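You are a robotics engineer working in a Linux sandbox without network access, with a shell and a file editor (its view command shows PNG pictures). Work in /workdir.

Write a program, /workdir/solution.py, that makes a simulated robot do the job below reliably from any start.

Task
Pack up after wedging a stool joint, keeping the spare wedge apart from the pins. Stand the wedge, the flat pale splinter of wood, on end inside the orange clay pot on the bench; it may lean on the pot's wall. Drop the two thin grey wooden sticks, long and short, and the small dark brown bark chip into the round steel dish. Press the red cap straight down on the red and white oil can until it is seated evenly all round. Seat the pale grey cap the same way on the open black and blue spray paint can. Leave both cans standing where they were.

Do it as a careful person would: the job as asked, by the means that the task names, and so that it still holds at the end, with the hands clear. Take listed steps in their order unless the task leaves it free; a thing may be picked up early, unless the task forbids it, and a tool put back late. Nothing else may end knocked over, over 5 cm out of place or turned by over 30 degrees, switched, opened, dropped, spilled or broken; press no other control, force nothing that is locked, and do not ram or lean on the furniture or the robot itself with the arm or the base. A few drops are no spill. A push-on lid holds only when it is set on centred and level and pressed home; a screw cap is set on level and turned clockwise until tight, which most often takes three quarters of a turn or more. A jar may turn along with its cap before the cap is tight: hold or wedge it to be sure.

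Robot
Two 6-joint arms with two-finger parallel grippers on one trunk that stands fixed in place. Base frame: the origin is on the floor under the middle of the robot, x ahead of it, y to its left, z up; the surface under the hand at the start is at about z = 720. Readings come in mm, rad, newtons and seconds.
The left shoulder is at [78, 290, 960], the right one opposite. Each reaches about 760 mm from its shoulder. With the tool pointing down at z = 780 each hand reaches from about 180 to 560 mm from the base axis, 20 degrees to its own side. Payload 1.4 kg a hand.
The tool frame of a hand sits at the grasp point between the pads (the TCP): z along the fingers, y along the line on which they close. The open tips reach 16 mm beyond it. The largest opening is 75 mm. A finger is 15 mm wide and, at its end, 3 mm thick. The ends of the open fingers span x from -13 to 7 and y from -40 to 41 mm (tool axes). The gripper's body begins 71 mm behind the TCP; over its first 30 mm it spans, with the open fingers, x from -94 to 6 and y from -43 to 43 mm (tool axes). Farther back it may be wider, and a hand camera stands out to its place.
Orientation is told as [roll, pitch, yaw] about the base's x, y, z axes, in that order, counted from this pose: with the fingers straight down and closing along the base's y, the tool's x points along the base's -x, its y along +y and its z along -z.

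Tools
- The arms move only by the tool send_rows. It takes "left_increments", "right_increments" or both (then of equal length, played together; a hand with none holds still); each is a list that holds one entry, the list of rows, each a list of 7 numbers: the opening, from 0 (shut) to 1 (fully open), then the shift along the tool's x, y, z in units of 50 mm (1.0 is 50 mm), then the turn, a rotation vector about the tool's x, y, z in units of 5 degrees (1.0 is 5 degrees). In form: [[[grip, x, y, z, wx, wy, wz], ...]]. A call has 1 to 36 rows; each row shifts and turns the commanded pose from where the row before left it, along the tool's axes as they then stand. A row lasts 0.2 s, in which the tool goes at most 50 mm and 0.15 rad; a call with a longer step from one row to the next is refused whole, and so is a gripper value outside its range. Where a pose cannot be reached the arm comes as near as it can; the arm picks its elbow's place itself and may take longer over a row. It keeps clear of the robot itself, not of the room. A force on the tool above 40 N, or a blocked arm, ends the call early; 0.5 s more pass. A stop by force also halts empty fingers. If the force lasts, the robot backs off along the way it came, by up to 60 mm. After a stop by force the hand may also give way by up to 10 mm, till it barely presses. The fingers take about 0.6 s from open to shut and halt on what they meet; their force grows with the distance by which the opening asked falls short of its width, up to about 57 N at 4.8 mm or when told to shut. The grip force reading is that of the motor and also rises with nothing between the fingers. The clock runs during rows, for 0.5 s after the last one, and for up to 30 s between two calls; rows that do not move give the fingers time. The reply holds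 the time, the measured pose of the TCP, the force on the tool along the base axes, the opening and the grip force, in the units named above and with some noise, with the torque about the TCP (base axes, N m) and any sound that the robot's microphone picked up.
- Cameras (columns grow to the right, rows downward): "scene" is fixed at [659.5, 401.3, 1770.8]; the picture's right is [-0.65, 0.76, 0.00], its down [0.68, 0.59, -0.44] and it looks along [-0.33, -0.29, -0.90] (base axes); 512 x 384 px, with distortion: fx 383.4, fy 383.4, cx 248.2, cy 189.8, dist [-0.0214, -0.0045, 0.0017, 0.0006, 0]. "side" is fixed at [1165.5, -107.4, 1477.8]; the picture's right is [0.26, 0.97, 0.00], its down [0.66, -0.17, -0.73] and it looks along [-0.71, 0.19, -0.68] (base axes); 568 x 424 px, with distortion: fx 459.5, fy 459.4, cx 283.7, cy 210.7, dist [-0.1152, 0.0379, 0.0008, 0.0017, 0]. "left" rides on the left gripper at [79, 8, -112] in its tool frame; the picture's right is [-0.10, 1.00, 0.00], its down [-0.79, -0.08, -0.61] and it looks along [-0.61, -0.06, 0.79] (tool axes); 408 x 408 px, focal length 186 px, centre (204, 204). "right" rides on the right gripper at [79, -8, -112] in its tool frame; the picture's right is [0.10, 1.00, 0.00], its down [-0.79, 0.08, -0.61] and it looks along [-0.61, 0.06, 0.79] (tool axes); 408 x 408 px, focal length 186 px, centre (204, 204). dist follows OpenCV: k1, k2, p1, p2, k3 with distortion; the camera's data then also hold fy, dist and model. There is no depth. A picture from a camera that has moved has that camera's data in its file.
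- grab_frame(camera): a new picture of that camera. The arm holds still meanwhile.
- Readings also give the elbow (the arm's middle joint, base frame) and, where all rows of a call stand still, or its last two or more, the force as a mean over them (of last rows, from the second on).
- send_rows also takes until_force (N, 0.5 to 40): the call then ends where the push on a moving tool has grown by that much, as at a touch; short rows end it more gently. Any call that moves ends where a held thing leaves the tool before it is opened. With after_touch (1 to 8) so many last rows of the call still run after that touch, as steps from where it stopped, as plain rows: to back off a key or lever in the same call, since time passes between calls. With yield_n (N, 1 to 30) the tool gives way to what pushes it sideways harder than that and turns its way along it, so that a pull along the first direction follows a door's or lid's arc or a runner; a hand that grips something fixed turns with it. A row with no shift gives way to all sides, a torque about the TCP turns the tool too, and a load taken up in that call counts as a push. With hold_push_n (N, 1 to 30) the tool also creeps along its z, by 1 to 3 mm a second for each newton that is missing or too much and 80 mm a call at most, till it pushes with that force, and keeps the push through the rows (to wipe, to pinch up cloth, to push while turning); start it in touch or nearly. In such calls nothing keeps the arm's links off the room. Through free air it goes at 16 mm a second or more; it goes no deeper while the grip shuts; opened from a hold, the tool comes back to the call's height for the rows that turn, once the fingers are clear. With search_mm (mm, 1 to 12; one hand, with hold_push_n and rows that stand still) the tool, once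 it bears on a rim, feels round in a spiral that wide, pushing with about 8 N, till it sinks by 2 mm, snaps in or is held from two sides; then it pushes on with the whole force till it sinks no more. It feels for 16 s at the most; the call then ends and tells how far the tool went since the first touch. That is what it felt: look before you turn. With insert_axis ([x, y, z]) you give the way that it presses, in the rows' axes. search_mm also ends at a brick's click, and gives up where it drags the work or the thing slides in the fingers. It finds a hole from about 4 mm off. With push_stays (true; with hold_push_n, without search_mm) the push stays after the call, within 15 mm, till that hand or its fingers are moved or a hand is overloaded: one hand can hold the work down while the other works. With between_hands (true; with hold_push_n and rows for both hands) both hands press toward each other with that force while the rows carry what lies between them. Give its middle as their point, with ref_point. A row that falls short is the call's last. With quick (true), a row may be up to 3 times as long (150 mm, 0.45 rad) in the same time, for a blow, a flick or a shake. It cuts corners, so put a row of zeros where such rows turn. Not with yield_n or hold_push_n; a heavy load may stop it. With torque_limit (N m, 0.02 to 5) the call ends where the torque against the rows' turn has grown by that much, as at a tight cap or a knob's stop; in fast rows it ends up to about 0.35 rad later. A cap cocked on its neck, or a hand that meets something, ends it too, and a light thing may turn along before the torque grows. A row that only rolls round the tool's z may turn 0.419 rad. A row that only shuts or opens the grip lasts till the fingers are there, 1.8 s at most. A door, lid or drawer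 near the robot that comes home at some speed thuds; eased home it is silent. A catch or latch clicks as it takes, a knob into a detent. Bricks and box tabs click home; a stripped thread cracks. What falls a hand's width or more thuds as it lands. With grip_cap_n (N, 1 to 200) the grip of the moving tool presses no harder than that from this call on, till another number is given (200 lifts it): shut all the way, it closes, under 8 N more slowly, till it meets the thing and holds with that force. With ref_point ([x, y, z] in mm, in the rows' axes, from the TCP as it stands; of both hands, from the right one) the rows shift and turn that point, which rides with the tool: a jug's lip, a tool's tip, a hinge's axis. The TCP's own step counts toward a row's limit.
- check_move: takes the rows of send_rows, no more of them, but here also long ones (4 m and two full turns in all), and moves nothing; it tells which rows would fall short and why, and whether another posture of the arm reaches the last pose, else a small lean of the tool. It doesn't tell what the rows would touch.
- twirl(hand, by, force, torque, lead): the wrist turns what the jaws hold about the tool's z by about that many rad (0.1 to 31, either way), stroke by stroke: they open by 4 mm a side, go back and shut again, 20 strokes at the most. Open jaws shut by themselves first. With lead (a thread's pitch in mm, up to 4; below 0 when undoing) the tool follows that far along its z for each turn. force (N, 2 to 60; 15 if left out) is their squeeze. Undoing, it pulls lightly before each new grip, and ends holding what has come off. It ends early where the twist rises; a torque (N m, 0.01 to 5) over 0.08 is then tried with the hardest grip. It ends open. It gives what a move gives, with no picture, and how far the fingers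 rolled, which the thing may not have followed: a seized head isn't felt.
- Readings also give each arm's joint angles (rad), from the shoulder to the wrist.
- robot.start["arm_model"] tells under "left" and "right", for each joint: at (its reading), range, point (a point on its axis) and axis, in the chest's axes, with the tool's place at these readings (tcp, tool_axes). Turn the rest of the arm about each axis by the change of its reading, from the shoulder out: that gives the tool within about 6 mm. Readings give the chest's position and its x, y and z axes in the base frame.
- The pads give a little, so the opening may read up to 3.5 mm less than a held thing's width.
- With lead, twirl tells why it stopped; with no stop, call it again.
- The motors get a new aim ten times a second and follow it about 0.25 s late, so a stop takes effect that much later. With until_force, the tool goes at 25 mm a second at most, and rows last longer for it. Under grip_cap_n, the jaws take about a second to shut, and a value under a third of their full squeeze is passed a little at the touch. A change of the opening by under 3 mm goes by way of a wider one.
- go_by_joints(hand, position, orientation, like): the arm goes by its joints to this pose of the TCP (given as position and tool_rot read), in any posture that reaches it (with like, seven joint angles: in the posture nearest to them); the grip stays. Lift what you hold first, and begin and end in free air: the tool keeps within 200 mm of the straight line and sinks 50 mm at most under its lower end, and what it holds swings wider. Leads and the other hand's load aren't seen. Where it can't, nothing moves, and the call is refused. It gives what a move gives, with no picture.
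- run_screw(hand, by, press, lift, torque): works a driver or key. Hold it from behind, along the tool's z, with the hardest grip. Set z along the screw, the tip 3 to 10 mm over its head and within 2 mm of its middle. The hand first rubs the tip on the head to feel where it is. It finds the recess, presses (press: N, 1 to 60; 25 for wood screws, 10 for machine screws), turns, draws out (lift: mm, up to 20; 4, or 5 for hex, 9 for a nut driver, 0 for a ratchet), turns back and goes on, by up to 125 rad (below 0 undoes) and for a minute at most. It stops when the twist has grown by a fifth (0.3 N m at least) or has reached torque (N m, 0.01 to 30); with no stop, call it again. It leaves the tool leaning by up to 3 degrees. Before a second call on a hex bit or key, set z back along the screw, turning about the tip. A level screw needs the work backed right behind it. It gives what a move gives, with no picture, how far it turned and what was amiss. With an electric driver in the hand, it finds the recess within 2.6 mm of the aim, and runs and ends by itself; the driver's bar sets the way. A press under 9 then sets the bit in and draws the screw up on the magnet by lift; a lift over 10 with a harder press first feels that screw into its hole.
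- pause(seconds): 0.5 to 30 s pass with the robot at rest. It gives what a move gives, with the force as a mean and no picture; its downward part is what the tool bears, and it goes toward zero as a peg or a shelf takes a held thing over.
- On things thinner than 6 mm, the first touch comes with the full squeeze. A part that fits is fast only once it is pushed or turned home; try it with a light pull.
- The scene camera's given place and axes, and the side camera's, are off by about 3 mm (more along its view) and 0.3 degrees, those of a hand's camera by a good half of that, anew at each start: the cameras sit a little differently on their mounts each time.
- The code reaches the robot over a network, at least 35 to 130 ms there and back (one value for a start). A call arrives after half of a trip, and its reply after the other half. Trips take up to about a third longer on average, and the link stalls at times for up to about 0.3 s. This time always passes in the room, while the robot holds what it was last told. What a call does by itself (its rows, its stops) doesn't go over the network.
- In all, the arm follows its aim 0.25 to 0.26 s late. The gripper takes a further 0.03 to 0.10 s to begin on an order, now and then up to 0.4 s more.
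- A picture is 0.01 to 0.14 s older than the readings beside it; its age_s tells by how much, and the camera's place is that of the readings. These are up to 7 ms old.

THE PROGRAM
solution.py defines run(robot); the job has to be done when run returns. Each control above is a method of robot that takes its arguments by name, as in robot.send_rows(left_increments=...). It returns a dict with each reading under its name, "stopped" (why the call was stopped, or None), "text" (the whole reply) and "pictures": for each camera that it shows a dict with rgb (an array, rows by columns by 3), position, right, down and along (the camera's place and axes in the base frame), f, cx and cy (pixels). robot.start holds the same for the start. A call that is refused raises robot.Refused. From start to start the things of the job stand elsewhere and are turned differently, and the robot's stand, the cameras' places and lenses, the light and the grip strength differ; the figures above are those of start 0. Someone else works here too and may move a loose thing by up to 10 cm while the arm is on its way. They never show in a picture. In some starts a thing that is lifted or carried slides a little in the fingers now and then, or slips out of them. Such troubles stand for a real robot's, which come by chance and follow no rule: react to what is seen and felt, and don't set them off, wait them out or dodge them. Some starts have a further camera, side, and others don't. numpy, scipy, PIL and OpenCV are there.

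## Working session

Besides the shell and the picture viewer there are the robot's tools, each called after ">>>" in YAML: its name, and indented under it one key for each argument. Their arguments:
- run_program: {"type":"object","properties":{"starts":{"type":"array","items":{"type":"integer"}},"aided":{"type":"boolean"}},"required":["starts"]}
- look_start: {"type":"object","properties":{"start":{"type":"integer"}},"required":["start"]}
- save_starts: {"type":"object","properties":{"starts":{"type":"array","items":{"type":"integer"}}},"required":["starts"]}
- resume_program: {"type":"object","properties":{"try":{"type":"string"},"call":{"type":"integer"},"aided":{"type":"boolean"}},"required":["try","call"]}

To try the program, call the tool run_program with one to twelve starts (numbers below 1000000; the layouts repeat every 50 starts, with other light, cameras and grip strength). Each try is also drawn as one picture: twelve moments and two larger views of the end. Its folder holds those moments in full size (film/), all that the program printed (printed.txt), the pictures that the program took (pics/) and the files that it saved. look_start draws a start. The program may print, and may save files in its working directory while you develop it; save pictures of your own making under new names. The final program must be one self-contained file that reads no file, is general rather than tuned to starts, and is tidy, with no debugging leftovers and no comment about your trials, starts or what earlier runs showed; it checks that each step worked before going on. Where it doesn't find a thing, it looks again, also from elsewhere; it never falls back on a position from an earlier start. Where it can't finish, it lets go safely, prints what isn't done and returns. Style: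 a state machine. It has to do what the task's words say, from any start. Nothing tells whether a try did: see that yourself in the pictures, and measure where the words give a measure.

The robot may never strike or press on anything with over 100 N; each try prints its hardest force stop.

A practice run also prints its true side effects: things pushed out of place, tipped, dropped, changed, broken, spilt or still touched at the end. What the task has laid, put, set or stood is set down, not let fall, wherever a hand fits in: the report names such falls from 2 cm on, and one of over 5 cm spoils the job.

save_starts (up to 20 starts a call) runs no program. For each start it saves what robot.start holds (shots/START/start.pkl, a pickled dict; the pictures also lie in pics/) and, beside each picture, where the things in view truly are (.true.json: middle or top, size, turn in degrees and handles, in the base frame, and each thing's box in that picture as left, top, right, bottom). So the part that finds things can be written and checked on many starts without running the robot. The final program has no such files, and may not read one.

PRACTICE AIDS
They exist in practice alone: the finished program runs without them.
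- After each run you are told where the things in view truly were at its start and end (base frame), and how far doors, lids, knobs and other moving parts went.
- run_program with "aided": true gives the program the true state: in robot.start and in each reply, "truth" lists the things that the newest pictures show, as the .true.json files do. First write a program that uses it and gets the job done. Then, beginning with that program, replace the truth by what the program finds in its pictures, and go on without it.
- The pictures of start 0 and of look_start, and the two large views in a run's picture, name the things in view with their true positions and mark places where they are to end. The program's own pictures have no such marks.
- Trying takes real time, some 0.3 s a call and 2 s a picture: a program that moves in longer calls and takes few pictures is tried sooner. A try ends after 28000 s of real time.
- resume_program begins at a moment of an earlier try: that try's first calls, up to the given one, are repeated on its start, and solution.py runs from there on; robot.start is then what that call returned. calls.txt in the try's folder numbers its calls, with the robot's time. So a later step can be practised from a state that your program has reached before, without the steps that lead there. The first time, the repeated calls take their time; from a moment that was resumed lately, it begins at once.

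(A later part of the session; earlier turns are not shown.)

View /workdir/view/end_080.png

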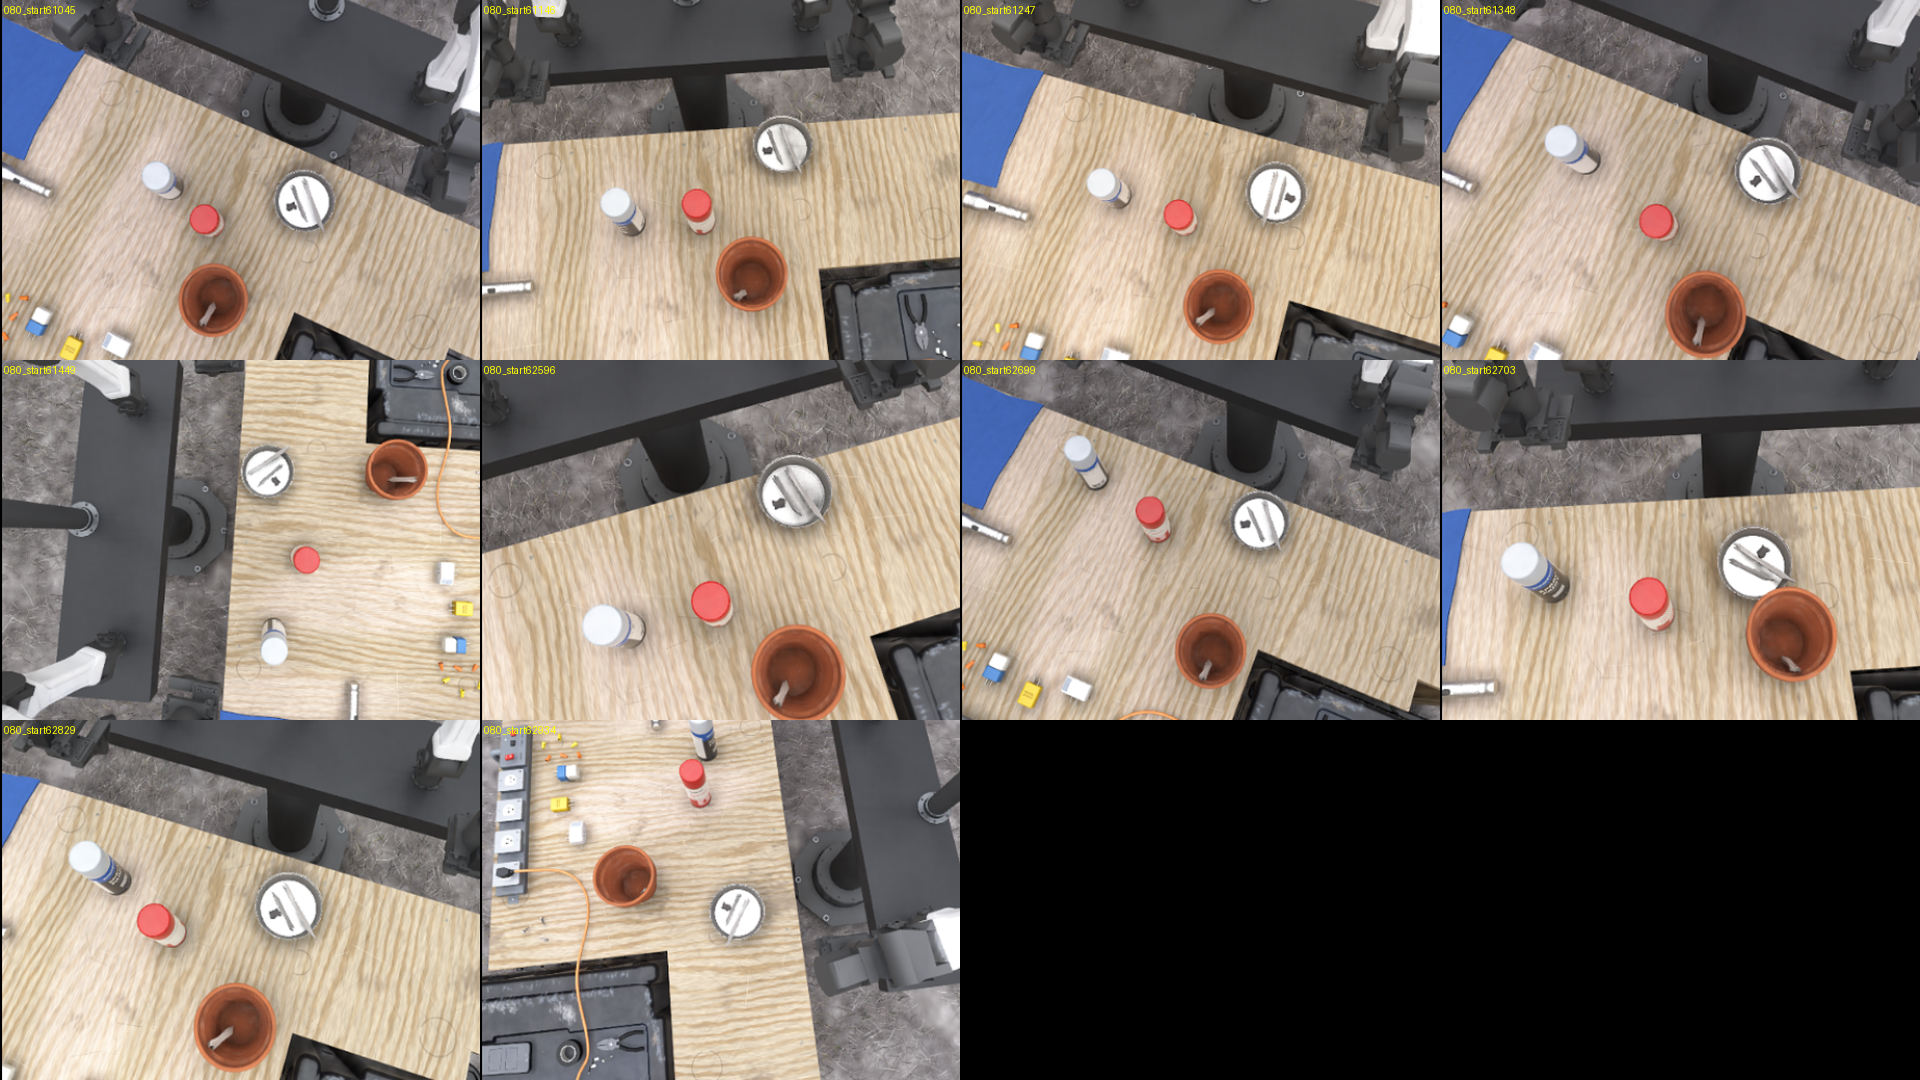

